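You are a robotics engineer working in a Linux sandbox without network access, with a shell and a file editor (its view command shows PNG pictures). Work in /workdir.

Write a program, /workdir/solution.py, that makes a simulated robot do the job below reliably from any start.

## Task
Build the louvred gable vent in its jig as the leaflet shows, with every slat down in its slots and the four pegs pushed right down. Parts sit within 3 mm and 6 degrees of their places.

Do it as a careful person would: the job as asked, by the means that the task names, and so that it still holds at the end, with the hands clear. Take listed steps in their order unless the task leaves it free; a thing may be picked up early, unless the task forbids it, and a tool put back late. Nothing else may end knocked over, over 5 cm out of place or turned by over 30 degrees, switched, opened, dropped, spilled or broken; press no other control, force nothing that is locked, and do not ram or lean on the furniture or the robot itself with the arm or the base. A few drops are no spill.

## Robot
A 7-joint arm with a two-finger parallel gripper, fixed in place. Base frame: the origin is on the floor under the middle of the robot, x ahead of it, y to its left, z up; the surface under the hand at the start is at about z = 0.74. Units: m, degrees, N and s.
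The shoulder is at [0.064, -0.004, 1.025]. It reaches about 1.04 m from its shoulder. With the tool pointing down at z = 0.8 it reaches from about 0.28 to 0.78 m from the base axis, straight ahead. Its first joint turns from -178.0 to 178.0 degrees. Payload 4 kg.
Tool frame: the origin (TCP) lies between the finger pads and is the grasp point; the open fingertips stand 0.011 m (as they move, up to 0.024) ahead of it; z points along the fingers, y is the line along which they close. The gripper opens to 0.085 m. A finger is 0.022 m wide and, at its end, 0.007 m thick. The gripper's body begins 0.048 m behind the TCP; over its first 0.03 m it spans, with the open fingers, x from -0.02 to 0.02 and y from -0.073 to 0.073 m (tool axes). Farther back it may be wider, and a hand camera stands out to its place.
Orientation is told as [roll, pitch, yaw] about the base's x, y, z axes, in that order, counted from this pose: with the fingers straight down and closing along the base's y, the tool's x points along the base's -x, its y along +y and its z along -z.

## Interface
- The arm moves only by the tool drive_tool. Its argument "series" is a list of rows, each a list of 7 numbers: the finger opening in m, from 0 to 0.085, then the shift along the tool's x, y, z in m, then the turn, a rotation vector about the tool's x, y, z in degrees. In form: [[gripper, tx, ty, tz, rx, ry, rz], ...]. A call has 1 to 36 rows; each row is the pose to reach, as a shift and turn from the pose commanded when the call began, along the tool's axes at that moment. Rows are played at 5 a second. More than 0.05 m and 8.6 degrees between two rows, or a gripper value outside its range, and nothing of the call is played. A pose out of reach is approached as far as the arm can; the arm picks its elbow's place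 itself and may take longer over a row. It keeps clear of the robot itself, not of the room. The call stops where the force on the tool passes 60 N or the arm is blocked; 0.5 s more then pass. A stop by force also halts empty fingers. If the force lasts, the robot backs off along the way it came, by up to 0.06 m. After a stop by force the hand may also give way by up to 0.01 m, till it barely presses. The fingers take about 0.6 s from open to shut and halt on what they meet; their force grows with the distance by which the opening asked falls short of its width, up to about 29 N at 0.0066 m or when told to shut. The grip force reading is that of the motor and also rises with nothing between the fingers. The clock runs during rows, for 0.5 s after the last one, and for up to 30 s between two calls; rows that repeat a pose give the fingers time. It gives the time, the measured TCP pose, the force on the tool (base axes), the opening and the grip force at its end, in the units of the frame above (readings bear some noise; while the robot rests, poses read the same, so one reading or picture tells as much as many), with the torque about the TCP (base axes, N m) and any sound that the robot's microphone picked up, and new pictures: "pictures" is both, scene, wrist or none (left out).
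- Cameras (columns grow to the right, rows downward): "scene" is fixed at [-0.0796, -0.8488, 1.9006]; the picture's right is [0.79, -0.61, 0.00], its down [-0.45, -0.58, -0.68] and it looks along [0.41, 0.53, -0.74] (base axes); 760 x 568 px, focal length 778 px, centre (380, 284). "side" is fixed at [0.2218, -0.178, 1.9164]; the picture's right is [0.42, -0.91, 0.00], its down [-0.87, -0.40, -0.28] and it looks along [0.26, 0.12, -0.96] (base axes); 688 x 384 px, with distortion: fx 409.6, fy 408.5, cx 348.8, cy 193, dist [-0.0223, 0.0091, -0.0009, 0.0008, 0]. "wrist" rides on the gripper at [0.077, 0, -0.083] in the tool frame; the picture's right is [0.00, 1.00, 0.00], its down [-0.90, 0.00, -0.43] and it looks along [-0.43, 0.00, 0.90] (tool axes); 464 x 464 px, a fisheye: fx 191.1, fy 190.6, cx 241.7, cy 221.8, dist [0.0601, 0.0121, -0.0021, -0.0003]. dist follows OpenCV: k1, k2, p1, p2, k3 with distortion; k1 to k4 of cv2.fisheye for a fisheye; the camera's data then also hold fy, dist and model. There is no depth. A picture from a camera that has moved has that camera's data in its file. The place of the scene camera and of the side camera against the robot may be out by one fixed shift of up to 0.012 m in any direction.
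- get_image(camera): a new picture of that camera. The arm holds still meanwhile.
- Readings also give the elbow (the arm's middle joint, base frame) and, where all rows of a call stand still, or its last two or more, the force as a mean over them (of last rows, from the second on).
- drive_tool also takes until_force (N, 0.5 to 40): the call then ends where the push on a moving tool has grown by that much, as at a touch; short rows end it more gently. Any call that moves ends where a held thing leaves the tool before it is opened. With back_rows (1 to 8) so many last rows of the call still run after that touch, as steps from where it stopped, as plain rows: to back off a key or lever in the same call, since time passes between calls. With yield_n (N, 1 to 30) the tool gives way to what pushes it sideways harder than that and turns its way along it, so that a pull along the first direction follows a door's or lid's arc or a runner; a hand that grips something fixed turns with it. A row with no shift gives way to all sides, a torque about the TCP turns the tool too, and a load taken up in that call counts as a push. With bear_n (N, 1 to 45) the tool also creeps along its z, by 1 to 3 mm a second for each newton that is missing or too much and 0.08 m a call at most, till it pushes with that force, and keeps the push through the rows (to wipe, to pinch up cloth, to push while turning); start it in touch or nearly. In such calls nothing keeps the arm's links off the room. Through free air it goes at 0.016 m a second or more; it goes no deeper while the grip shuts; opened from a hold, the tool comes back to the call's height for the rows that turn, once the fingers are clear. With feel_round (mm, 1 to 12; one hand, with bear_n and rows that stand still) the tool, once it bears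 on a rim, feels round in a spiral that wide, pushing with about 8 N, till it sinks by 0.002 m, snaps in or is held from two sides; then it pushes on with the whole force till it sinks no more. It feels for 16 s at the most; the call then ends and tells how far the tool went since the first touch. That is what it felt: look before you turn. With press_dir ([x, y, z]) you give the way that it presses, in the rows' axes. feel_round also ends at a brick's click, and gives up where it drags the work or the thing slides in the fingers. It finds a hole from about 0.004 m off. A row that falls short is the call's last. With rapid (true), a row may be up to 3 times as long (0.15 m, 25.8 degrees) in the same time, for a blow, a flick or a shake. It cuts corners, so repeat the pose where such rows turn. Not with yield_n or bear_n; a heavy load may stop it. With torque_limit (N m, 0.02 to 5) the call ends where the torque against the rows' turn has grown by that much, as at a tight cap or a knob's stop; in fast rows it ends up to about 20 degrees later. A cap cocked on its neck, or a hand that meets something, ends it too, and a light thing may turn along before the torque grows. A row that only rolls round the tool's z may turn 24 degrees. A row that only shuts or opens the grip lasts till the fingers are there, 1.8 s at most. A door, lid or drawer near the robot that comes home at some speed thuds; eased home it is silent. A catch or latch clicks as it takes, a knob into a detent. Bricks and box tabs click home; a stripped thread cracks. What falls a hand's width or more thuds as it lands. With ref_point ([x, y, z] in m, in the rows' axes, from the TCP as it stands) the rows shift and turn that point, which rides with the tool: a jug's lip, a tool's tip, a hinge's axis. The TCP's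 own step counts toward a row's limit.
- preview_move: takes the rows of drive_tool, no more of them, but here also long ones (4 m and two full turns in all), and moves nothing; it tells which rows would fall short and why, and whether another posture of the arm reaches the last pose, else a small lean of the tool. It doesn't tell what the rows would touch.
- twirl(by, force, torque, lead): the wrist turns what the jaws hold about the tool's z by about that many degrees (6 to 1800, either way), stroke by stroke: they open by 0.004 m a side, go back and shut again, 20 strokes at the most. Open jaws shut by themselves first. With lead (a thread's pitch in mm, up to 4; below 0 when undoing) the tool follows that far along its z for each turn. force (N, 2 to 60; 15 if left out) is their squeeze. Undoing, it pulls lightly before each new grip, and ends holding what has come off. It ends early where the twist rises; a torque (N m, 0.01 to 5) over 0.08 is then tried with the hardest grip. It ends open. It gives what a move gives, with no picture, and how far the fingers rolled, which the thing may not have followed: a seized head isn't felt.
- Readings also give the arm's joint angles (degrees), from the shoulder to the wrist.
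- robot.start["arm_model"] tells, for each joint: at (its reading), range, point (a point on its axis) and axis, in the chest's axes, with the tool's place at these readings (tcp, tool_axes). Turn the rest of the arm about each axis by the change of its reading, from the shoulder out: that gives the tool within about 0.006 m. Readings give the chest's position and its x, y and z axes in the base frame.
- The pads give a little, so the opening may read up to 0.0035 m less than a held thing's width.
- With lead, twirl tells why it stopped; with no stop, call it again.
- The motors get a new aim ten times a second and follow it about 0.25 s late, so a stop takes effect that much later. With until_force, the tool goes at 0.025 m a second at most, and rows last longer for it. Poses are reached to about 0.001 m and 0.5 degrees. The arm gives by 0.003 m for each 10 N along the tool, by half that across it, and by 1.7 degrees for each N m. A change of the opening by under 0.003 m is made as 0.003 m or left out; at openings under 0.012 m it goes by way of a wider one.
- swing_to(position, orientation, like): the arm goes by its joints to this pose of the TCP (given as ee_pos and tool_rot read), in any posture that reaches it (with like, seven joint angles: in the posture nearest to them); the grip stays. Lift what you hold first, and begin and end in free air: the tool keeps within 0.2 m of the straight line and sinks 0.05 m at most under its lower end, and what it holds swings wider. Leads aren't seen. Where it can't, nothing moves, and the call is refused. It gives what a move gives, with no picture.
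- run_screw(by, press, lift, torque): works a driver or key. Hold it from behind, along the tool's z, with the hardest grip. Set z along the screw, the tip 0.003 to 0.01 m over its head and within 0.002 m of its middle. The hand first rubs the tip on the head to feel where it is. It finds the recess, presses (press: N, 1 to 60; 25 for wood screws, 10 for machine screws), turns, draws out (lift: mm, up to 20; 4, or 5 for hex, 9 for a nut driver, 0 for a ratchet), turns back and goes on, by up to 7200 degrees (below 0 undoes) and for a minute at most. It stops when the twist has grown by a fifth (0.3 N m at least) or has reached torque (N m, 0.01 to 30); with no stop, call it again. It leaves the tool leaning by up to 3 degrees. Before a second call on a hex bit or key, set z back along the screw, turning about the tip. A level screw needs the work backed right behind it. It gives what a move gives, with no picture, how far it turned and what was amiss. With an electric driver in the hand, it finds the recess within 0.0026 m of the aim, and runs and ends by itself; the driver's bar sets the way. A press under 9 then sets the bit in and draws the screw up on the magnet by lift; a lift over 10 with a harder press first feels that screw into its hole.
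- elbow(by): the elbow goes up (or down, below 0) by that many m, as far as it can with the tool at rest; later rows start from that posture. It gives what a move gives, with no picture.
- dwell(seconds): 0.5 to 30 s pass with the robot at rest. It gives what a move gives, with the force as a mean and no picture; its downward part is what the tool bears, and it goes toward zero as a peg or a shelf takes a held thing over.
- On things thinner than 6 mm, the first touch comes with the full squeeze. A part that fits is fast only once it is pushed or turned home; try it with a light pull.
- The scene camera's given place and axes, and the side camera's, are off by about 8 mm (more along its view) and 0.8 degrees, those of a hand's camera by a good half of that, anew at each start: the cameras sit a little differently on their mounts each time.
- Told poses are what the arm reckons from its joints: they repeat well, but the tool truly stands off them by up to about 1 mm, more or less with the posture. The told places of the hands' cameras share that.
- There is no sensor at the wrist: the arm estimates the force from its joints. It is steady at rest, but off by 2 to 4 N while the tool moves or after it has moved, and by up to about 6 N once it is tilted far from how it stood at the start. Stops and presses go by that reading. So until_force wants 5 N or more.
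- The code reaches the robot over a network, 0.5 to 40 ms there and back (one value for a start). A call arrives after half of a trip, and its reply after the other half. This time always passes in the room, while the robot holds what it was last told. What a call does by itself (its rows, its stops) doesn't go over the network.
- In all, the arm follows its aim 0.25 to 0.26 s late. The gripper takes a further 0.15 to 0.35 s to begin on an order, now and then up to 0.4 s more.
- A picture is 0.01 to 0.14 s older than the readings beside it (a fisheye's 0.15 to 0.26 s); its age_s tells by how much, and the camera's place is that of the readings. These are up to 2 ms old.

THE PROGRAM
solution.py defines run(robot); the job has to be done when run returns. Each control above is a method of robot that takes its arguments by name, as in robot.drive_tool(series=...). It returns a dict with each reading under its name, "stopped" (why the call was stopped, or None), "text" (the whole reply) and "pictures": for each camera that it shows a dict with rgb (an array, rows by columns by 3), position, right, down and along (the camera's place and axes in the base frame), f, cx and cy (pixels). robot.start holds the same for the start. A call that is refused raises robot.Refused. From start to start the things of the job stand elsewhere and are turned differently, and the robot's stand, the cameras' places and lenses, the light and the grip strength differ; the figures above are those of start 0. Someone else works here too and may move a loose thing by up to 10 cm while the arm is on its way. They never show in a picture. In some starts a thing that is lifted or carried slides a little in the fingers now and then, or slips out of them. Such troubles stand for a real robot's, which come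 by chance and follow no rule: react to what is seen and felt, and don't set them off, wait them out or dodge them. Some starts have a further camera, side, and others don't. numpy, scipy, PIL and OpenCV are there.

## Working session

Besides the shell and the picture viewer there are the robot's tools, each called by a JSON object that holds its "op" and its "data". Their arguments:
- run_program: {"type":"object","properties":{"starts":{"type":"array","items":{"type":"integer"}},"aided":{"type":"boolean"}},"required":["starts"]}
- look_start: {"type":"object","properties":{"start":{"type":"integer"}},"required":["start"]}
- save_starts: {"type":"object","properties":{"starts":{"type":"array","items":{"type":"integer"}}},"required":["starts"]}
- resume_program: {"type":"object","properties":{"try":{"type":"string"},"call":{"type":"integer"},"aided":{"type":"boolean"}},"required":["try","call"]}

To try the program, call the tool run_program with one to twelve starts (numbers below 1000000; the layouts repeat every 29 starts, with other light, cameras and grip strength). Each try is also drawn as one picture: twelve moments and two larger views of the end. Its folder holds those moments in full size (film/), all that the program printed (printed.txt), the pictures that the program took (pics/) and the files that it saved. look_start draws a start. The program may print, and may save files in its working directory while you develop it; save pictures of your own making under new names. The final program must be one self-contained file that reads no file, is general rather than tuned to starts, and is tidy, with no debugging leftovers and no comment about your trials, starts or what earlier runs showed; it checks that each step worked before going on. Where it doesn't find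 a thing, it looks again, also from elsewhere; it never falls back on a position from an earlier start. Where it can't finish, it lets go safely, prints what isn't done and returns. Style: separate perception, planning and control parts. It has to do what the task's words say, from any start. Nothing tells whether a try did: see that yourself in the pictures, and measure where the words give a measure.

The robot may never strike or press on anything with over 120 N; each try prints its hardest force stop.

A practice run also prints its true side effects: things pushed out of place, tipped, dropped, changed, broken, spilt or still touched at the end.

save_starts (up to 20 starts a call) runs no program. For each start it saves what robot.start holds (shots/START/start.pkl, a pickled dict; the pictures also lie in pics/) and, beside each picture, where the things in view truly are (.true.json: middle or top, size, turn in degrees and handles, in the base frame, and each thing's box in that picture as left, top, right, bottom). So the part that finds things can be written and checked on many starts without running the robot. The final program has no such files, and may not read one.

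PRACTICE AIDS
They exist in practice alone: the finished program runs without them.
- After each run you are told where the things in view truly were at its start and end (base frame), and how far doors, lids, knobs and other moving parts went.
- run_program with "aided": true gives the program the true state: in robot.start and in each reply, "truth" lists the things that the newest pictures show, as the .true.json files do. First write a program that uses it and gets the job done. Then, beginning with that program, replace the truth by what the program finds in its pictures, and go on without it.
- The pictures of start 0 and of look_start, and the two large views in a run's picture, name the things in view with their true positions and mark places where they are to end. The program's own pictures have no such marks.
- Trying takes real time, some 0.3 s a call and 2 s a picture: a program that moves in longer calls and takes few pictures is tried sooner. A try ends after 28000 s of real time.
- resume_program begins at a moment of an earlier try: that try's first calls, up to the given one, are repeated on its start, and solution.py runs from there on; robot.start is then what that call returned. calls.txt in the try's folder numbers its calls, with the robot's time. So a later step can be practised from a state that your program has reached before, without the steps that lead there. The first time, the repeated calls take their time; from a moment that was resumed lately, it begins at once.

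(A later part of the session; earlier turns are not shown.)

View /workdir/v/a.png

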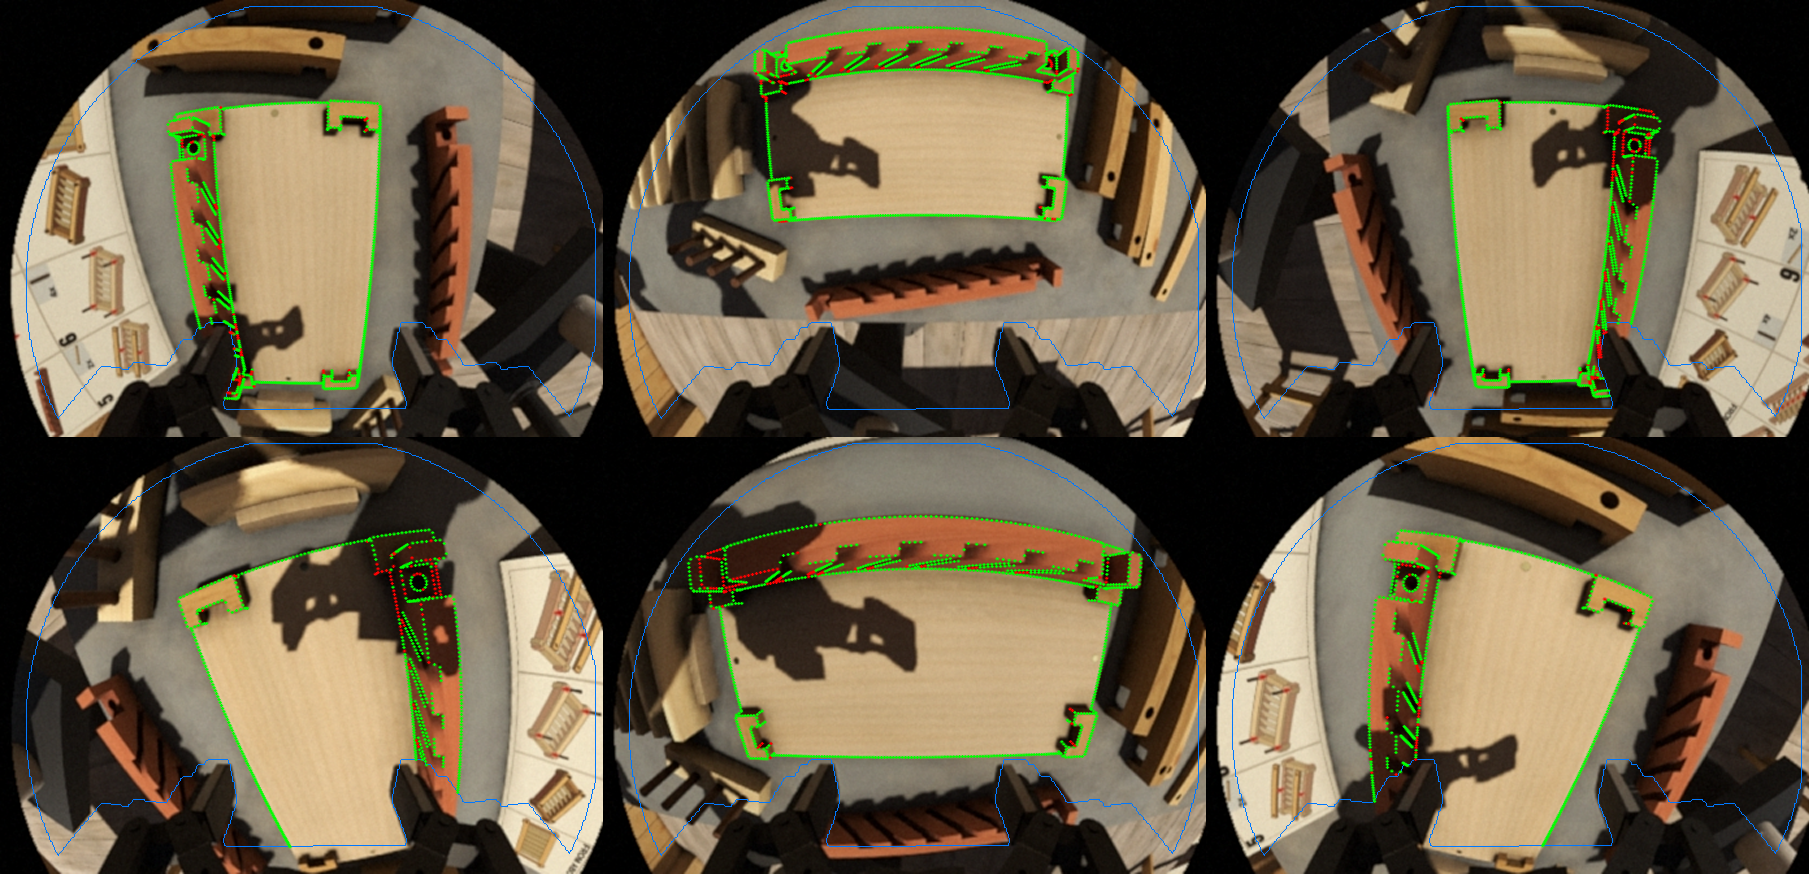

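```bash
cd /workdir; ls; ls dev | head -200; wc -l src/*.py; cmp solution.py dev/clean_025.py && echo same
```

```text
dev
lay.py
pics
runs
shots
solution.py
src
start0
v
__pycache__
build.py
cal19.pkl
cal3.pkl
cal7.pkl
cam0.py
clean_024.py
clean_025.py
ed.py
falls.py
found
geo.py
kin.py
mc.py
mkres.py
mont.py
plan.py
raw.py
rep.sh
sheet.py
show.py
sol.py
sol_old.py
src_v1
src_v2
src_v3
src_v4
src_v5
src_v6
src_v7
src_v8
sv.py
t1.py
t10.py
t11.py
t12.py
t13.py
t14.py
t15.py
t16.py
t17.py
t2.py
t20.py
t21.py
t22.py
t23.py
t24.py
t25.py
t26.py
t27.py
t28.py
t29.py
t3.py
t30.py
t31.py
t32.py
t33.py
t34.py
t35.py
t36.py
t37.py
t38.py
t39.py
t4.py
t40.py
t41.py
t42.py
t43.py
t44.py
t45.py
t5.py
t50.py
t51.py
t52.py
t53.py
t54.py
t55.py
t56.py
t57.py
t58.py
t59.py
t6.py
t60.py
t61.py
t62.py
t63.py
t64.py
t7.py
t70.py
t71.py
t72.py
t73.py
t74.py
t75.py
t8.py
t9.py
top.py
tr.py
viz.py
x_base.py
x_dev.py
x_drop.py
x_fall.py
x_falls.py
x_land.py
x_look.py
x_peg.py
x_res.py
x_survey.py
   103 src/00_head.py
   349 src/10_models.py
   393 src/20_perception.py
   383 src/25_finding.py
   127 src/30_planning.py
   333 src/35_plans.py
    87 src/40_control.py
   314 src/50_job.py
  2089 total
same
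```

```bash
cd /workdir; cat src/00_head.py src/10_models.py src/20_perception.py
```

```text
"""Builds the louvred gable vent in its jig.

The file has five parts: geometry helpers, models of the kit, perception (edge fits in pictures of
the wrist camera), planning (kinematics, clearances, grasps), and control (arm moves and the job).
Lengths are in metres and angles in degrees, except in the part drawings, which are in millimetres.
"""
import collections
import contextlib
import copy
import functools
import itertools

import cv2
import numpy as np
from scipy.spatial import cKDTree
from scipy.spatial.transform import Rotation

# ----------------------------------------------------------------------------------------------
# Geometry
# ----------------------------------------------------------------------------------------------

MM = 0.001
X, Y, Z = np.eye(3)
TOOL_DOWN = np.diag([-1.0, 1.0, -1.0, 1.0])


def shift(x=0.0, y=0.0, z=0.0):
    """The 4x4 pose of a pure shift."""
    pose = np.eye(4)
    pose[:3, 3] = x, y, z
    return pose


def turn(vector):
    """The 4x4 pose of a pure turn, given as a rotation vector in degrees."""
    pose = np.eye(4)
    angle = float(np.linalg.norm(vector))
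    if angle > 1e-9:
        x, y, z = np.asarray(vector) / angle
        cross = np.array([[0, -z, y], [z, 0, -x], [-y, x, 0]])
        angle = np.radians(angle)
        pose[:3, :3] += np.sin(angle) * cross + (1 - np.cos(angle)) * cross @ cross
    return pose


def turn_about(vector, pivot):
    return shift(*pivot) @ turn(vector) @ shift(*-np.asarray(pivot))


def inverse(pose):
    result = np.eye(4)
    result[:3, :3] = pose[:3, :3].T
    result[:3, 3] = -pose[:3, :3].T @ pose[:3, 3]
    return result


def apply(pose, points):
    return np.asarray(points) @ pose[:3, :3].T + pose[:3, 3]


def rotation_vector(pose):
    return Rotation.from_matrix(pose[:3, :3]).as_rotvec(degrees=True)


def angle_between(first, second):
    return float(np.linalg.norm(rotation_vector(inverse(first) @ second)))


def distance_between(first, second):
    return float(np.linalg.norm(first[:3, 3] - second[:3, 3]))


def blend(first, second, share):
    """The pose that lies the given share of the way from the first to the second."""
    step = inverse(first) @ second
    return first @ shift(*step[:3, 3] * share) @ turn(rotation_vector(step) * share)


def unit(vectors):
    return vectors / np.maximum(np.linalg.norm(vectors, axis=-1, keepdims=True), 1e-12)


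def heading(vector):
    return float(np.degrees(np.arctan2(vector[1], vector[0])))


def pose_from_axes(position, x_axis, y_axis, z_axis):
    pose = shift(*position)
    pose[:3, :3] = Rotation.from_matrix(np.column_stack([x_axis, y_axis, z_axis])).as_matrix()
    return pose


def tool_pose(reading):
    """The pose of the tool in a reading of the robot."""
    pose = shift(*reading["ee_pos"])
    pose[:3, :3] = Rotation.from_euler("xyz", reading["tool_rot"], degrees=True).as_matrix()
    return pose @ TOOL_DOWN


def tool_angles(pose):
    return Rotation.from_matrix((pose @ TOOL_DOWN)[:3, :3]).as_euler("xyz", degrees=True)


# ----------------------------------------------------------------------------------------------
# Models of the kit and of the hand
# ----------------------------------------------------------------------------------------------

TABLE_Z = 0.74
BOARD = 12.0            # thickness of the jig's board
JAMB_Y, RAIL_X = 77.0, 140.0    # places of jambs and rails, from the middle of the jig
SLOT_XS = -5.25 + 38.0 * (np.arange(6) - 2.5)     # where the slots cross a jamb's half height
SLOT_UP = unit(X + Z)   # the way out of a slot
HOLE = 6.4              # radius of the peg holes
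PLAY = 0.004            # how far the top of a slat can give way in the rack

# Spreads of what is known before a fit: shifts (m) and turns (degrees) along the parent's axes.
LYING = (0.02, 0.02, 0.0001, 0.01, 0.01, 10)
LEANING = (0.01, 0.01, 0.01, 10, 10, 10)
IN_RACK = (0.003, 0.003, 0.0002, 1, 1, 2)
IN_HOLE = (0.003, 0.003, 0.0002, 1, 1, 1)
SEATED = (0.0004, 0.0004, 0.00005, 0.01, 0.01, 0.15)
RELEASED = (0.002, 0.002, 0.002, 1, 1, 1)
MOUNTED = (0.01, 0.01, 0.01, 0.7, 0.7, 0.7)
PINCHED = (0.0003, 0.0001, 0.0001, 0.1, 0.1, 0.1)
SLIDDEN = (0.005, 0.0002, 0.005, 0.3, 5, 0.15)


def prism_edges(outline, axis, low, high):
    """Edges (start, end, normal, other normal) of an outline drawn out along an axis."""
    def point(corner, height):
        return np.roll([height, corner[0], corner[1]], axis).astype(float)

    corners = np.array(outline, float)
    following = np.roll(corners, -1, axis=0)
    if np.sum(corners[:, 0] * following[:, 1] - corners[:, 1] * following[:, 0]) < 0:
        return prism_edges(outline[::-1], axis, low, high)
    normals = [unit(point((dy, -dx), 0)) for dx, dy in following - corners]
    along, edges = np.eye(3)[axis], []
    for k, (start, end) in enumerate(zip(corners, following)):
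        edges += [(point(start, low), point(end, low), normals[k], -along),
                  (point(start, high), point(end, high), normals[k], along),
                  (point(start, low), point(start, high), normals[k], normals[k - 1])]
    return edges


def box_edges(low, high):
    outline = [(low[0], low[1]), (high[0], low[1]), (high[0], high[1]), (low[0], high[1])]
    return prism_edges(outline, 2, low[2], high[2])


def rim_edges(centre, radius, face, solid=False):
    """Short edges round a hole in a face, or round the end of a solid rod."""
    edges = []
    for angle in np.radians(np.arange(0, 360, 22.5)):
        out = np.cos(angle) * X + np.sin(angle) * Y
        middle, step = np.add(centre, radius * out), 0.1 * np.cross(Z, out)
        edges.append((middle - step, middle + step, face, out if solid else face))
    return edges


def both_ends(low, high):
    """A box and its mirror image in x."""
    return [(low, high), ((-high[0], low[1], low[2]), (-low[0], high[1], high[2]))]


def box_frame(low, high):
    """Points along the twelve edges of a box."""
    steps = [np.linspace(a, b, 2 + int((b - a) / 0.012)) for a, b in zip(low, high)]
    grid = np.array(list(itertools.product(*steps)))
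    return grid[np.sum((grid == low) | (grid == high), axis=1) >= 2]


def box_pieces(low, high):
    """The corners of the short pieces into which a box is cut to draw it through a fisheye."""
    cuts = [np.linspace(a, b, 2 + int((b - a) / 0.06)) for a, b in zip(low, high)]
    spans = itertools.product(*(zip(cut, cut[1:]) for cut in cuts))
    return [list(itertools.product(*span)) for span in spans]


class Shape:
    """A rigid thing as sampled edges, which pictures show, and boxes, which hide and collide."""

    def __init__(self, name, edges, boxes, spacing=3.0, lathe=(), colour="wood"):
        self.name, self.colour = name, colour
        self.lathe = np.array(lathe) * MM       # heights and radii, if it is round about z
        self.boxes = np.array(boxes, float) * MM
        self.low, self.high = self.boxes[:, 0].min(axis=0), self.boxes[:, 1].max(axis=0)
        self.size = self.high - self.low
        self.corners = np.array(list(itertools.product(*zip(self.low, self.high))))
        rows = []
        for number, (start, end, normal, other) in enumerate(edges):
            length = np.linalg.norm(end - start)
            count = max(1, int((length - 3) / spacing))
            for place in np.linspace(2.5, length - 2.5, count) if count > 1 else [length / 2]:
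                tangent = (end - start) / length
                rows.append([*(start + place * tangent) * MM, *tangent, *normal, *other, number])
        self.samples = np.array(rows).reshape(-1, 13)
        self.shell = np.vstack([box_frame(low, high) for low, high in self.boxes] + [self.boxes.mean(axis=1)])
        self.pieces = np.vstack([box_pieces(low, high) for low, high in self.boxes])

    def samples_from(self, eye):
        """Rows of point, tangent, two face normals and edge number, as seen from a point."""
        if not len(self.lathe):
            return self.samples
        front, rows = unit(eye * [1, 1, 0]), [self.samples]
        heights = np.arange(self.low[2] + 0.0015, self.high[2] - 0.003, 0.003)
        radii = np.interp(heights, *self.lathe.T)
        lean = min(0.9, radii.max() / max(np.linalg.norm(eye[:2]), 1e-6))
        for side in (-1, 1):
            out = side * np.sqrt(1 - lean ** 2) * np.cross(Z, front) + lean * front
            rows += [[*(radius * out + height * Z), *Z, *front, *front, 100 + side]
                     for height, radius in zip(heights, radii)]
        return np.vstack(rows)

    def marks(self):
        """A few dozen of the samples, spread evenly over the places and directions of the edges."""
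        keys, chosen = np.hstack([self.samples[:, :3], 0.02 * np.abs(self.samples[:, 3:6])]), [0]
        while len(chosen) < 48:
            chosen.append(int(cKDTree(keys[chosen]).query(keys)[0].argmax()))
        return self.samples[chosen]

    def marks_from(self, eyes, ups):
        """Points, tangents and weights of a few edges, for many eyes and upward directions at once."""
        if not len(self.lathe):
            points, faces = self.marks[:, :3], self.marks[:, 6:12].reshape(-1, 2, 3)
            facing = np.einsum("nki,kfi->nkf", unit(eyes[:, None] - points), faces).max(axis=2) > 0.1
            on_top = np.einsum("ni,kfi->nkf", ups, faces).max(axis=2) > 0.5
            return points, self.marks[:, 3:6], facing * np.where(on_top, 1, 0.4)
        front = unit(eyes * [1, 1, 0])[:, None]
        aside, heights = np.cross(Z, front), np.linspace(self.low[2], self.high[2], 7)[:, None]
        radii = np.interp(heights, *self.lathe.T)
        ends = heights[::6] * Z - np.sign(heights[::6] * eyes[:, None, 2:]) * radii[::6] * front
        points = np.hstack([heights * Z + radii * aside, heights * Z - radii * aside, ends])
        return points, np.hstack([np.tile(Z, (len(eyes), 14, 1)), aside, aside]), np.repeat([2, 4], [14, 2])


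def jamb_shape(name, side):
    """A jamb, notches up, with its slots in the face that looks along side * y."""
    outline = [(-25, -164), (-25, 164), (25, 164), (25, 152.35), (0, 152.35), (0, 127.65),
               (25, 127.65), (25, -127.65), (0, -127.65), (0, -152.35), (25, -152.35), (25, -164)]
    edges = [edge for edge in prism_edges(outline, 1, -12, 12)
             if not np.allclose((edge[0] + edge[1]) / 2, (0, 12 * side, 25))]
    face, across, last = side * Y, np.cross(Y, SLOT_UP), -127.65
    for x in SLOT_XS:
        lip, middle = x + 16.3, np.array([x, 12 * side, 0])
        edges += [(np.array([last, 12 * side, 25]), np.array([lip, 12 * side, 25]), Z, face),
                  (np.array([lip, 4 * side, 25]), np.array([lip, 12 * side, 25]), Z, across),
                  (np.array([lip, 4 * side, 25]), np.array([lip + 15, 4 * side, 25]), Z, face)]
        for wall in (-4.25 * across, 4.25 * across):
            edges.append((middle + wall - 25 * SLOT_UP, middle + wall + 20 * SLOT_UP, face, face))
        last = lip + 18
    for x in (-RAIL_X, RAIL_X):
        edges += rim_edges((x, 0, 0), HOLE - 0.2, Z) + rim_edges((x, 0, -25), HOLE - 0.2, -Z)
    boxes = [((-164, -12, -25), (164, 12, 0)), ((-127.65, -12, -25), (127.65, 12, 25))]
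    return Shape(name, edges, boxes + both_ends((152.35, -12, -25), (164, 12, 25)), colour="red")


def rail_shape():
    outline = [(25, -100.6), (25, 100.6), (-25, 100.6), (-25, 89.5), (0.5, 89.5), (0.5, 64.3),
               (-25, 64.3), (-25, -64.3), (0.5, -64.3), (0.5, -89.5), (-25, -89.5), (-25, -100.6)]
    edges = prism_edges(outline, 1, -11.92, 11.92)
    for x in (-JAMB_Y, JAMB_Y):
        edges += rim_edges((x, 0, 25), HOLE + 0.1, Z) + rim_edges((x, 0, 0.5), HOLE + 0.1, -Z)
    boxes = [((-100.6, -12, 0.5), (100.6, 12, 25)), ((-64.3, -12, -25), (64.3, 12, 25))]
    return Shape("rail", edges, boxes + both_ends((89.5, -12, -25), (100.6, 12, 25)))


def strip_shape():
    edges = box_edges((-157.8, -15.85, -7.5), (157.8, 15.85, 7.5))
    for x, side in itertools.product((-RAIL_X, RAIL_X), (-1, 1)):
        edges += rim_edges((x, 0, 7.5 * side), HOLE + 0.1, side * Z)
    return Shape("cover strip", edges, [((-158, -16, -7.5), (158, 16, 7.5))])


def slat_shape():
    outline = [(-27.6, -69), (-27.6, 69), (-24.6, 71.7), (24.6, 71.7), (27.6, 69), (27.6, -69),
               (24.6, -71.7), (-24.6, -71.7)]
    boxes = [((-69, -4, -28), (69, 4, 28)), ((-72, -4, -25), (72, 4, 25))]
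    return Shape("slat", prism_edges(outline, 1, -3.7, 3.7), boxes)


def peg_shape():
    """A peg with its pointed end down."""
    edges = rim_edges((0, 0, 42.2), 5.3, Z, solid=True) + rim_edges((0, 0, -42.5), 3, -Z, solid=True)
    boxes = [((-4.2, -4.2, -37), (4.2, 4.2, 42.5)), ((-6, -0.5, -31), (6, 0.5, 41)),
             ((-0.5, -6, -31), (0.5, 6, 41)), ((-2.1, -2.1, -42.5), (2.1, 2.1, -37))]
    return Shape("peg", edges, boxes, lathe=[(-42.5, 3), (-31, 6), (42.5, 6)])


def block_shape(name, size):
    half = np.array(size) / 2
    return Shape(name, box_edges(-half, half), [(-half, half)])


def leaflet_shape():
    """The sheet, with the room behind it that its stand takes up."""
    edges = box_edges((-210, -148.5, -0.5), (210, 148.5, 0.5))
    return Shape("leaflet", edges, [((-210, -148.5, -120), (210, 148.5, 0.5))], spacing=12.0)


def jig_shape():
    """The board with its four pockets; the origin is on the table under its middle."""
    board = ((-181.7, -105.8, 0), (181.7, 105.8, BOARD))
    edges, boxes = [edge for edge in box_edges(*board) if edge[0][2] + edge[1][2] > BOARD], [board]
    top = BOARD + 13.7
    for y in (-JAMB_Y, JAMB_Y):
        outline = [(153.2, y - 24.8), (179.8, y - 24.8), (179.8, y + 24.8), (153.2, y + 24.8),
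                   (153.2, y + 12.65), (164.65, y + 12.65), (164.65, y - 12.65), (153.2, y - 12.65)]
        for end in (-1, 1):
            pocket = prism_edges([(end * a, b) for a, b in outline], 2, BOARD, top)
            edges += [edge for edge in pocket if edge[0][2] + edge[1][2] > 2 * BOARD]
        boxes += (both_ends((153.2, y - 24.8, BOARD), (179.8, y - 12.65, top))
                  + both_ends((153.2, y + 12.65, BOARD), (179.8, y + 24.8, top))
                  + both_ends((164.65, y - 24.8, BOARD), (179.8, y + 24.8, top)))
    return Shape("jig", edges, boxes)


def fingertip(opening):
    """How far the fingertips stand ahead of the TCP."""
    return float(np.sqrt(0.0572 ** 2 - (opening / 2 - 0.005) ** 2) - 0.0335)


def hand_boxes(opening):
    """Boxes that hold the fingers, the gripper's body and the wrist, in the tool frame."""
    half, tip = opening / 2 / MM, fingertip(opening) / MM
    finger = [((-11.5, half, tip - 5), (11.5, half + 7.5, tip)),
              ((-11.5, half, tip - 14), (11.5, half + 10, tip - 5)),
              ((-11.5, half, tip - 39), (11.5, half + 14, tip - 14)),
              ((-16, half + 1, tip - 46), (16, half + 25, tip - 36)),
              ((-20, half * 0.75, -62), (20, half + 33, tip - 44))]
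    mirrored = [((low[0], -high[1], low[2]), (high[0], -low[1], high[2])) for low, high in finger]
< truncated lines 333-571 >
        return offsets, excess / (excess + 3)


class Sighting:
    """The edge samples of a body that a view can show, and where they fall in it."""

    def __init__(self, view, body, others, reach):
        pose, eye = view.pose_of(body), view.camera[:3, 3]
        local_eye = apply(inverse(pose), eye)
        rows = body.shape.samples_from(local_eye)
        rays = unit(local_eye - rows[:, :3])
        facing = np.maximum(np.sum(rays * rows[:, 6:9], axis=1), np.sum(rays * rows[:, 9:12], axis=1))
        rows = rows[(facing > 0.12) & (np.linalg.norm(local_eye - rows[:, :3], axis=1) < reach)]
        points = apply(pose, rows[:, :3])
        keep = view.look_up(view.area, view.pixels(points), cv2.INTER_NEAREST) > 0
        for other in others:
            if keep.any() and lies_between(view.pose_of(other), other.shape, points[keep], eye):
                back = inverse(view.pose_of(other))
                keep[keep] = ~hidden_by(other.shape.boxes, apply(back, points[keep]), apply(back, eye))
        self.body, self.rows, self.points = body, rows[keep], points[keep]
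        self.pixels = view.pixels(self.points)
        step = view.pixels(self.points + MM * self.rows[:, 3:6] @ pose[:3, :3].T) - self.pixels
        self.normals = unit(step)[:, ::-1] * [-1, 1]
        self.weights = np.minimum(1, np.linalg.norm(step, axis=1))
        self.crowded = np.zeros(len(self.points), bool)

    def match(self, view, window):
        """Offsets of the likeliest edges within about a window of pixels, and their strengths."""
        if not len(self.pixels):
            return np.zeros(0), np.zeros(0)
        offsets, strengths = view.edge_peaks(self.pixels, self.normals)
        chances = strengths * np.exp(-0.5 * (offsets / window) ** 2)
        best = np.arange(len(chances)), chances.argmax(axis=1)
        return offsets[best], strengths[best] * (chances[best] > 1e-3)


def lies_between(pose, shape, points, eye):
    """A quick test whether a shape can stand between some points and the eye at all."""
    corners = apply(pose, shape.corners)
    low, high = corners.min(axis=0), corners.max(axis=0)
    if eye[2] > high[2] > points[:, 2].min():
        share = np.maximum(high[2] - points[:, 2:], 0) / np.maximum(eye[2] - points[:, 2:], 1e-6)
        span = np.vstack([points, points + share * (eye - points)])
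    else:
        span = np.vstack([points, eye])
    return bool((span.min(axis=0) < high).all() and (span.max(axis=0) > low).all()
                and points[:, 2].min() < high[2])


def mark_crowded(sightings):
    """Marks samples with a parallel edge so near in the picture that the two run together."""
    pixels, normals = np.vstack([s.pixels for s in sightings]), np.vstack([s.normals for s in sightings])
    edges = np.concatenate([s.rows[:, 12] + 1000 * k for k, s in enumerate(sightings)])
    a, b = cKDTree(pixels).query_pairs(4.0, output_type="ndarray").T
    apart = np.abs(np.sum((pixels[a] - pixels[b]) * normals[a], axis=1))
    close = ((edges[a] != edges[b]) & (np.abs(np.sum(normals[a] * normals[b], axis=1)) > 0.97)
             & (apart < 3) & (apart > 0.25))
    crowded = np.zeros(len(pixels), bool)
    crowded[a[close]] = crowded[b[close]] = True
    for sighting, marks in zip(sightings, np.split(crowded, np.cumsum([len(s.pixels) for s in sightings]))):
        sighting.crowded = marks


class Unknown:
    """A pose that a fit may change, by a shift and a turn about a pivot in its parent's frame."""

    def __init__(self, owner, spread, attribute="pose", pivot=None, expected=None):
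        self.owner, self.attribute = owner, attribute
        self.expected = getattr(owner, attribute).copy() if expected is None else expected
        self.pivot = self.expected[:3, 3].copy() if pivot is None else np.asarray(pivot, float)
        self.stiffness = 1 / np.square(spread)

    def change(self):
        """The shift and turn that lead from the expected pose to the present one."""
        motion = getattr(self.owner, self.attribute) @ inverse(self.expected)
        return np.r_[apply(motion, self.pivot) - self.pivot, rotation_vector(motion)]

    def step(self, twist):
        motion = shift(*twist[:3]) @ turn_about(twist[3:], self.pivot)
        setattr(self.owner, self.attribute, motion @ getattr(self.owner, self.attribute))

    def jacobian(self, parent, points, gradients):
        """Pixel offsets per unit of twist, for points that ride with this pose."""
        local, pull = apply(inverse(parent), points), gradients @ parent[:3, :3]
        return np.hstack([pull, np.radians(np.cross(local - self.pivot, pull))])


def fit(views, unknowns, shown, others=(), windows=(4, 3, 2, 1.5, 1, 0.8), reach=0.6):
    """Moves the unknown poses till the edges of the shown bodies lie on edges in the views."""
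    slots = {id(u.owner): (slice(6 * k, 6 * k + 6), u) for k, u in enumerate(unknowns)}
    everything = list(shown) + [body for body in others if body not in shown]
    for window in windows:
        stiffness = np.concatenate([u.stiffness for u in unknowns])
        matrix = np.diag(stiffness)
        vector = -stiffness * np.concatenate([u.change() for u in unknowns])
        for view in views:
            sightings = [Sighting(view, body, everything, reach) for body in shown]
            mark_crowded(sightings)
            for seen in sightings:
                offsets, strengths = seen.match(view, window)
                weights = strengths * seen.weights / (1 + (offsets / (0.6 * window)) ** 2)
                weights *= np.where(seen.crowded, 0.5 if window > 1.5 else 0.05, 1) * 4 / window ** 2
                gradients = np.column_stack([
                    np.sum((view.pixels(seen.points + 1e-4 * axis) - seen.pixels) * seen.normals, axis=1)
                    for axis in (X, Y, Z)]) / 1e-4
                movers = [(seen.body, view.tool if seen.body.held else np.eye(4), 1), (view.eye, view.tool, -1)]
                if not seen.body.held:
                    movers.append((view, view.told_tool, -1))
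                jacobian = np.zeros((len(offsets), len(vector)))
                for owner, parent, sign in movers:
                    if id(owner) in slots:
                        columns, unknown = slots[id(owner)]
                        jacobian[:, columns] = sign * unknown.jacobian(parent, seen.points, gradients)
                matrix += jacobian.T @ (jacobian * weights[:, None])
                vector += jacobian.T @ (weights * offsets)
        for unknown, twist in zip(unknowns, np.linalg.solve(matrix, vector).reshape(-1, 6)):
            unknown.step(twist)


def slack_of(view, spread=0.0003):
    """The small error of the told tool pose in one view, as an unknown."""
    return Unknown(view, [spread] * 3 + [spread * 150] * 3, "slack", (0, 0, 0), np.eye(4))


def edge_support(views, body, others=()):
    """How well edges in the views bear out a body, both along and across its length: 0 to 1."""
    found, sought = np.zeros(2), np.zeros(2)
    length = np.argmax(body.shape.size)
    for view in views:
        seen = Sighting(view, body, [body, *others], 0.6)
        offsets, strengths = seen.match(view, 1.0)
        upward = view.pose_of(body)[2, :3]
        on_top = np.maximum(seen.rows[:, 6:9] @ upward, seen.rows[:, 9:12] @ upward) > 0.5
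        weights = seen.weights * np.where(on_top, 1, 0.3)
        across = (np.abs(seen.rows[:, 3 + length]) < 0.9).astype(int)
        hits = np.minimum(1, 2.5 * strengths) * (np.abs(offsets) < 1.0)
        found += np.bincount(across, weights * hits, 2)
        sought += np.bincount(across, weights, 2)
    return float(np.sqrt(np.prod((found + 0.6) / (sought + 2))))


def colour_support(views, body, others=(), colour=None):
    """How well a body's colour, or another, fills its outline in the views, and ends there: 0 to 1."""
    found, sought = np.zeros(2), np.zeros(2)
    for view in views:
        inside, level = view.silhouette([body]), view.colours[colour or body.shape.colour]
        near, far = (cv2.dilate(inside, np.ones((size, size), np.uint8)) for size in (3, 9))
        around = (far > near) & (cv2.dilate(view.silhouette(others), np.ones((3, 3), np.uint8)) == 0)
        for k, (mask, value) in enumerate(((inside > 0, level), (around, 1 - level))):
            mask &= view.area > 0
            found[k] += value[mask].sum()
            sought[k] += mask.sum()
    fill, rim = (found + [0, 10]) / (sought + [30, 10])
    return float(fill * (1 + rim) / 2)


def overlap(views, bodies, colour):
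    """Pixels of a colour within the outline of some bodies, less those of other colours."""
    total = 0.0
    for view in views:
        levels = view.colours[colour][(view.silhouette(bodies) & view.area) > 0]
        total += 2 * levels.sum() - len(levels)
    return total


def climb(score, steps, halvings=3):
    """The numbers, starting from zeros, at which a score is highest; by steps that shrink."""
    steps = np.diag(np.asarray(steps, float))
    place = np.zeros(len(steps))
    best = score(place)
    for _ in range(halvings + 1):
        for _ in range(6):
            before = best
            for step in np.vstack([steps, -steps]):
                value = score(place + step)
                if value > best:
                    best, place = value, place + step
            if best == before:
                break
        steps /= 2
    score(place)
    return place


class PlaneMap:
    """Edges and one colour of several views, laid over each other on a level plane."""

    def __init__(self, views, colour, height, middle, radius, cell):
        self.middle, self.cell = np.asarray(middle[:2]), cell
        steps = np.arange(-int(radius / cell), int(radius / cell) + 1) * cell
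        xs, ys = np.meshgrid(steps + middle[0], steps + middle[1])
        points = np.stack([xs, ys, np.full_like(xs, height)], axis=-1)
        total, weight = np.zeros(xs.shape + (3,), np.float32), np.full(xs.shape, 1e-6, np.float32)
        for view in views:
            pixels = view.pixels(points)
            rays = points - view.camera[:3, 3]
            lengths = np.linalg.norm(rays, axis=-1)
            share = view.look_up(view.area, pixels, cv2.INTER_NEAREST) * (rays[..., 2] / lengths ** 2) ** 4
            logs = view.look_up(view.logs, pixels)
            dx, dy = (cv2.Sobel(logs, cv2.CV_32F, *order) / 8 for order in ((1, 0), (0, 1)))
            stretch = np.sum(dx * dx - dy * dy, axis=-1), np.sum(2 * dx * dy, axis=-1)
            size = np.hypot(*stretch) + 1e-9
            slope = np.sqrt(size) * lengths / (view.focal[0] * cell)
            strength = slope / (slope + 0.1) / size
            layers = stretch[0] * strength, stretch[1] * strength, view.look_up(view.colours[colour], pixels)
            total += np.stack(layers, -1) * share[..., None]
            weight += share
        self.layers = total / weight[..., None]

    def rectangles(self, length, width, count):
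        """The likeliest places (x, y, heading) of a rectangle of the map's colour."""
        size = len(self.layers)
        long, wide = length / self.cell, width / self.cell
        best, best_angle = np.zeros((size, size), np.float32), np.zeros((size, size), np.float32)
        for angle in np.linspace(0, 180, int(long * 0.8), endpoint=False):
            double = np.radians(2 * angle)
            ends = self.layers[..., 0] * np.cos(double) + self.layers[..., 1] * np.sin(double)
            spin = cv2.getRotationMatrix2D(((size - 1) / 2,) * 2, angle, 1)
            ends, fill = (cv2.warpAffine(layer.astype(np.float32), spin, (size, size))
                          for layer in (ends, self.layers[..., 2]))
            score = cv2.blur(fill, (odd(long - 2), odd(wide - 2))) ** 4
            for layer, dx, dy in ((cv2.blur(-ends, (odd(long - 2), 1)), 0, wide / 2),
                                  (cv2.blur(ends, (1, odd(wide - 2))), long / 2, 0),
                                  (1.2 - cv2.blur(fill, (3, odd(wide - 2))), long / 2 + 2.5, 0)):
                layer = np.sqrt(np.maximum(layer, 0.02))
                for sign in (-1, 1):
                    score *= cv2.warpAffine(layer, np.float32([[1, 0, sign * dx], [0, 1, sign * dy]]), (size, size))
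            score = cv2.warpAffine(score, spin, (size, size), flags=cv2.INTER_LINEAR | cv2.WARP_INVERSE_MAP)
            best_angle[score > best] = angle
            best = np.maximum(best, score)
        rows, columns = np.nonzero((best == cv2.dilate(best, np.ones((7, 7), np.uint8))) & (best > 0.002))
        order = np.argsort(-best[rows, columns])[:count]
        return [(*(self.middle + (np.array([c, r]) - (size - 1) / 2) * self.cell), float(best_angle[r, c]))
                for r, c in zip(rows[order], columns[order])]


class EdgeField:
    """How far each pixel of a view is from an edge that no known body accounts for, by direction."""

    def __init__(self, view, known):
        def keys(x, y, doubled):
            return np.column_stack([x, y, 3 * np.cos(doubled), 3 * np.sin(doubled)])

        smooth = cv2.GaussianBlur(view.rgb, (0, 0), 0.8)
        dx, dy = (cv2.Sobel(smooth, cv2.CV_32F, *order) for order in ((1, 0), (0, 1)))
        drawings = view.silhouette([body for body in known if body.shape is LEAFLET])
        rows, columns = np.nonzero(cv2.Canny(smooth, 12, 24, L2gradient=True) & (view.area > drawings))
        doubled = np.angle(np.sum((dx + 1j * dy) ** 2, axis=-1))[rows, columns]
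        explained = [keys(*seen.pixels.T, 2 * np.arctan2(seen.normals[:, 1], seen.normals[:, 0]))
                     for seen in (Sighting(view, body, known, 0.6) for body in known)]
        strange = cKDTree(np.vstack(explained)).query(keys(columns, rows, doubled))[0] > 2.6
        self.view, self.distances = view, np.ones((12, *view.area.shape), np.float32)
        for k, layer in enumerate(self.distances):
            along = strange & (np.cos(doubled - k * np.pi / 6) < -0.8)
            layer[rows[along], columns[along]] = 0
            layer[:] = cv2.distanceTransform(layer.astype(np.uint8), cv2.DIST_L2, 3)

    def hits(self, shape, poses, tolerance):
        """For many poses of a shape: how many of its marks lie on such edges, and how many are in view."""
        view, spins, places = self.view, poses[:, :3, :3], poses[:, :3, 3]
        eyes = np.einsum("nji,nj->ni", spins, view.camera[:3, 3] - places)
        points, tangents, weights = shape.marks_from(eyes, spins[:, 2])
        pixels, ahead = (view.pixels(local @ spins.transpose(0, 2, 1) + places[:, None])
                         for local in (points, points + MM * tangents))
        steps, cells = ahead - pixels, view.cells(pixels)
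        layers = np.round(np.arctan2(steps[..., 1], steps[..., 0]) * 12 / np.pi).astype(int) % 12
        weights = weights * view.area[cells] * np.minimum(1, np.linalg.norm(steps, axis=-1))
        return np.sum([weights / (1 + (self.distances[(layers, *cells)] / tolerance) ** 2), weights], axis=2)


def odd(number):
    return max(1, int(number) // 2 * 2 + 1)
```

```bash
cd /workdir; sed -n 228,349p src/10_models.py; sed -n 1,122p src/20_perception.py
```

```text
              ((-20, half * 0.75, -62), (20, half + 33, tip - 44))]
    mirrored = [((low[0], -high[1], low[2]), (high[0], -low[1], high[2])) for low, high in finger]
    body = [((-20, -66 - half / 6, -95), (20, 66 + half / 6, -54)),
            ((-38, -43, -150), (38, 43, -64)), ((-48, -48, -340), (48, 48, -150))]
    return finger + mirrored + body


@functools.lru_cache(maxsize=None)
def hand_shape(opening):
    camera = [((55, -25, -125), (102, 25, -72)), ((35, -48, -210), (100, 48, -125))]
    return Shape("hand", [], hand_boxes(opening) + camera)


CAMERA_MOUNT = pose_from_axes((0.07633, -0.0003, -0.08384), Y, (-0.9025, 0, -0.4307),
                              (-0.4307, 0, 0.9025))

JIG, RAIL, STRIP, SLAT, PEG = jig_shape(), rail_shape(), strip_shape(), slat_shape(), peg_shape()
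BACK_JAMB, FRONT_JAMB = jamb_shape("back jamb", -1), jamb_shape("front jamb", 1)
PARTS = FRONT_JAMB, SLAT, RAIL, STRIP, PEG
SMALL = SLAT, PEG       # parts that the camera can't place well while they are in the hand
PEG_BLOCK = block_shape("peg block", (148, 40, 32))
SLAT_RACK = block_shape("slat rack", (90, 214, 26))
LEAFLET = leaflet_shape()
LEAFLET_LEAN = shift(z=0.004) @ turn(58 * X) @ shift(y=0.1485)     # from the middle of its foot
BACK_SEAT = shift(0, JAMB_Y * MM, (BOARD + 25) * MM)


class Body:
    """A thing at a pose: in the base frame, or in the tool frame while it is held."""

    def __init__(self, shape, pose, freedom=LYING, held=False):
        self.shape, self.pose, self.freedom, self.held = shape, pose, freedom, held
        self.holder = None      # the rack or block in which it stands
        self.astray = False     # whether it has been dropped, or left short of its seat
        self.lost_at = None     # its pose when it went missing
        self.tried = []         # the tool poses with which the hand has gone for it

    @property
    def centre(self):
        return self.pose[:3, 3]

    @property
    def axis(self):
        """The direction of its length."""
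        return self.pose[:3, np.argmax(self.shape.size)]

    @property
    def footing(self):
        """The frame on the table under it."""
        return on_table(*self.centre[:2], heading(self.pose[:3, 0]))

    @property
    def level_attitude(self):
        """Its turn in space, if it sank down on the face that is lowest."""
        attitude = shift(*-self.centre) @ self.pose
        if self.shape is PEG:
            attitude = attitude @ turn(heading(attitude[2]) * Z)
        axis = np.argmax(np.abs(attitude[2, :3]))
        up = attitude[:3, axis] * np.sign(attitude[2, axis])
        return turn(np.degrees(np.arccos(min(up[2], 1))) * unit(np.cross(up, Z))) @ attitude

    @property
    def lowest(self):
        return float(apply(self.pose, self.shape.shell)[:, 2].min())

    @property
    def highest(self):
        return float(apply(self.pose, self.shape.shell)[:, 2].max())


def resting(shape, attitude=np.eye(4), x=0.0, y=0.0, z=0.0, freedom=LYING):
    """A body on a level surface, at a place given in millimetres."""
    return Body(shape, shift(x * MM, y * MM, z * MM - Body(shape, attitude).lowest) @ attitude, freedom)


def placed(group, frame):
    return [Body(body.shape, frame @ body.pose, body.freedom) for body in group]


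def on_table(x, y, angle):
    return shift(x, y, TABLE_Z) @ turn(angle * Z)


def distances_to_boxes(points, boxes):
    outside = np.maximum(boxes[:, None, 0] - points, points - boxes[:, None, 1])
    return np.linalg.norm(np.maximum(outside, 0), axis=2) + np.minimum(outside.max(axis=2), 0)


def gap(first, second, enough):
    """The distance between two bodies, told no higher than what is enough."""
    least = enough
    for one, other in ((first, second), (second, first)):
        points = apply(inverse(other.pose) @ one.pose, one.shape.shell)
        near = ((points > other.shape.low - enough) & (points < other.shape.high + enough)).all(axis=1)
        if near.any():
            least = min(least, distances_to_boxes(points[near], other.shape.boxes).min())
    return float(least)


def clearance(body, obstacles, enough=0.05):
    """The least distance from a body to the obstacles."""
    corners = apply(body.pose, body.shape.corners)
    low, high = corners.min(axis=0) - enough, corners.max(axis=0) + enough
    least = enough
    for other in obstacles:
        corners = apply(other.pose, other.shape.corners)
        if (corners.min(axis=0) < high).all() and (corners.max(axis=0) > low).all():
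            least = min(least, gap(body, other, enough))
    return least


UPRIGHT, ABOUT, ON_SIDE, ON_END = np.eye(4), turn(180 * Z), turn(90 * X), turn(-90 * Y)
HALF_TURNS = [UPRIGHT, ABOUT, turn(180 * X), turn(180 * Y)]

# The kit as it is laid out: groups of bodies, each with the one that rests on the table first.
JIG_GROUP = [Body(JIG, np.eye(4)), Body(BACK_JAMB, BACK_SEAT)]
KIT = [[resting(FRONT_JAMB)],
       [resting(SLAT_RACK)] + [resting(SLAT, y=y, z=8, freedom=IN_RACK) for y in range(-90, 91, 36)],
       [resting(PEG_BLOCK)] + [resting(PEG, x=x, z=8, freedom=IN_HOLE) for x in range(-54, 55, 36)],
       [resting(STRIP)], [resting(RAIL)], [resting(STRIP)], [resting(RAIL)]]


# ----------------------------------------------------------------------------------------------
# Perception
# ----------------------------------------------------------------------------------------------

FIELD_RADIUS = 224      # of the fisheye's picture, in pixels
FIELD_ROWS = 336        # below this row the picture shows only the hand
TONE = 1.6              # edges lie truest in pictures raised to this power
PROFILE = np.arange(-12, 12.01, 0.5)


def hidden_by(boxes, points, eye):
    """Which points some box hides from the eye; all in the boxes' frame."""
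    rays = eye - points
    rays[np.abs(rays) < 1e-9] = 1e-9
    near = (boxes[:, None, 0] + 0.0006 - points) / rays
    far = (boxes[:, None, 1] - 0.0006 - points) / rays
    enter, leave = np.minimum(near, far).max(axis=2), np.maximum(near, far).min(axis=2)
    return ((enter < leave) & (leave > 0) & (enter < 1)).any(axis=0)


class Eye:
    """The wrist camera's true place on its mount and its colour cast; shared by all its pictures."""

    def __init__(self):
        self.pose, self.cast = CAMERA_MOUNT.copy(), np.zeros(3)

    def balance(self, views):
        """Takes the cast from the table, the coolest large surface in the views."""
        logs = np.vstack([view.logs[view.area > 0] for view in views])
        logs = logs[(logs[:, 1] > np.median(logs[:, 1])) & (logs.max(axis=1) < np.log(250))]
        warmth = logs[:, 0] - logs[:, 2]
        cool = logs[warmth < np.percentile(warmth, 30)]
        self.cast = np.median(cool - cool[:, 1:2], axis=0)


class View:
    """A picture of the wrist camera, with the pose from which it was taken."""

    def __init__(self, picture, opening, eye):
        self.rgb, self.opening, self.eye = picture["rgb"][:FIELD_ROWS].copy(), opening, eye
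        self.focal = np.array([picture["f"], picture["fy"]])
        self.middle = np.array([picture["cx"], picture["cy"]])
        self.distortion = np.asarray(picture["dist"])
        told = pose_from_axes(*(picture[key] for key in ("position", "right", "down", "along")))
        self.told_tool = told @ inverse(CAMERA_MOUNT)
        self.slack = np.eye(4)      # true tool pose against the told one
        self.toned = (255 * (self.rgb / 255.0) ** TONE).astype(np.float32)
        self.logs = np.log(cv2.GaussianBlur(self.rgb.astype(np.float32), (0, 0), 0.7) + 10)
        self.area = self.open_area()

    @property
    def tool(self):
        return self.told_tool @ self.slack

    @property
    def camera(self):
        return self.tool @ self.eye.pose

    def pose_of(self, body):
        return self.tool @ body.pose if body.held else body.pose

    def pixels(self, points, camera=None):
        local = apply(inverse(self.camera if camera is None else camera), points)
        radius = np.hypot(local[..., 0], local[..., 1]) + 1e-12
        angle = np.minimum(np.arctan2(radius, local[..., 2]), 1.5)
        scale = angle * np.polyval([*self.distortion[::-1], 1], angle ** 2) / radius
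        return self.middle + self.focal * local[..., :2] * scale[..., None]

    def open_area(self):
        """A mask of the pixels that show the room rather than the hand or the lens's rim."""
        mask = np.zeros(self.rgb.shape[:2], np.uint8)
        cv2.circle(mask, tuple(int(v) for v in self.middle), FIELD_RADIUS, 1, -1)
        mask[:3] = mask[-3:] = mask[:, :3] = mask[:, -3:] = 0
        steps = np.array(list(itertools.product((0, 0.5, 1), repeat=3)))
        for low, high in np.array(hand_boxes(self.opening)[:-1]) * MM:
            low = np.maximum(low, (-1, -1, -0.085))
            points = self.pixels(low + steps * (high - low), self.eye.pose)
            hull = cv2.convexHull(np.round(points).astype(np.int32))
            cv2.fillConvexPoly(mask, hull, 0)
        return cv2.erode(mask, np.ones((5, 5), np.uint8))

    def colours(self):
        """How much each pixel looks like wood of any kind, like red and like dark brown wood: 0 to 1."""
        red, green, blue = np.moveaxis(self.logs - self.eye.cast, -1, 0)
        glare = np.interp(self.logs[..., 0], np.log([225, 260]), (0, 0.1))
        burnt_out = np.interp(self.logs.min(axis=2), np.log([245, 262]), (0, 0.25))
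        hue = (red - 1.35 * green + 0.35 * blue) / np.maximum(1 - 10 * np.exp(-green), 0.5)
        levels = {"wood": red - blue + glare + burnt_out - 0.1, "red": red - green + glare - 0.24}
        levels["brown"] = np.min([levels["wood"], hue - 0.13, 0.4 * (np.log(160) - green)], axis=0)
        return {name: np.clip(level / 0.1, 0, 1).astype(np.float32) for name, level in levels.items()}

    def silhouette(self, bodies):
        mask = np.zeros(self.area.shape, np.uint8)
        for body in bodies:
            for corners in self.pixels(apply(self.pose_of(body), body.shape.pieces)):
                cv2.fillConvexPoly(mask, cv2.convexHull(np.round(corners).astype(np.int32)), 1)
        return mask

    def cells(self, pixels):
        """The rows and columns of the picture that are nearest to some pixels."""
        return tuple(np.clip(np.round(pixels[..., 1 - k]), 0, self.area.shape[k] - 1).astype(int) for k in (0, 1))

    def look_up(self, image, pixels, method=cv2.INTER_LINEAR):
        grid = pixels.astype(np.float32)
        if grid.ndim == 2:
            return self.look_up(image, grid[:, None], method)[:, 0] if len(grid) else image[:0, 0]
        return cv2.remap(image, grid[..., 0], grid[..., 1], method)

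    def edge_peaks(self, pixels, normals):
        """Offsets along the normals at which edges show, and their strengths from 0 to 1."""
        line = pixels[:, None] + PROFILE[:, None] * normals[:, None]
        aside = normals[:, None, ::-1] * [-0.8, 0.8]
        profile = sum(self.look_up(self.toned, line + k * aside, cv2.INTER_CUBIC) for k in (-1, 0, 1)) / 3
        slope = np.linalg.norm(profile[:, 2:] - profile[:, :-2], axis=2)
        before, here, after = slope[:, :-2], slope[:, 1:-1], slope[:, 2:]
        offsets = PROFILE[2:-2] + 0.25 * (before - after) / np.minimum(before - 2 * here + after, -1e-6)
        grain = 1.0 + 0.22 * np.sqrt(np.maximum(profile[:, 2:-2].mean(axis=2), 0))
        excess = np.maximum(here / grain - 1, 0) * ((here > before) & (here >= after))
        return offsets, excess / (excess + 3)
```

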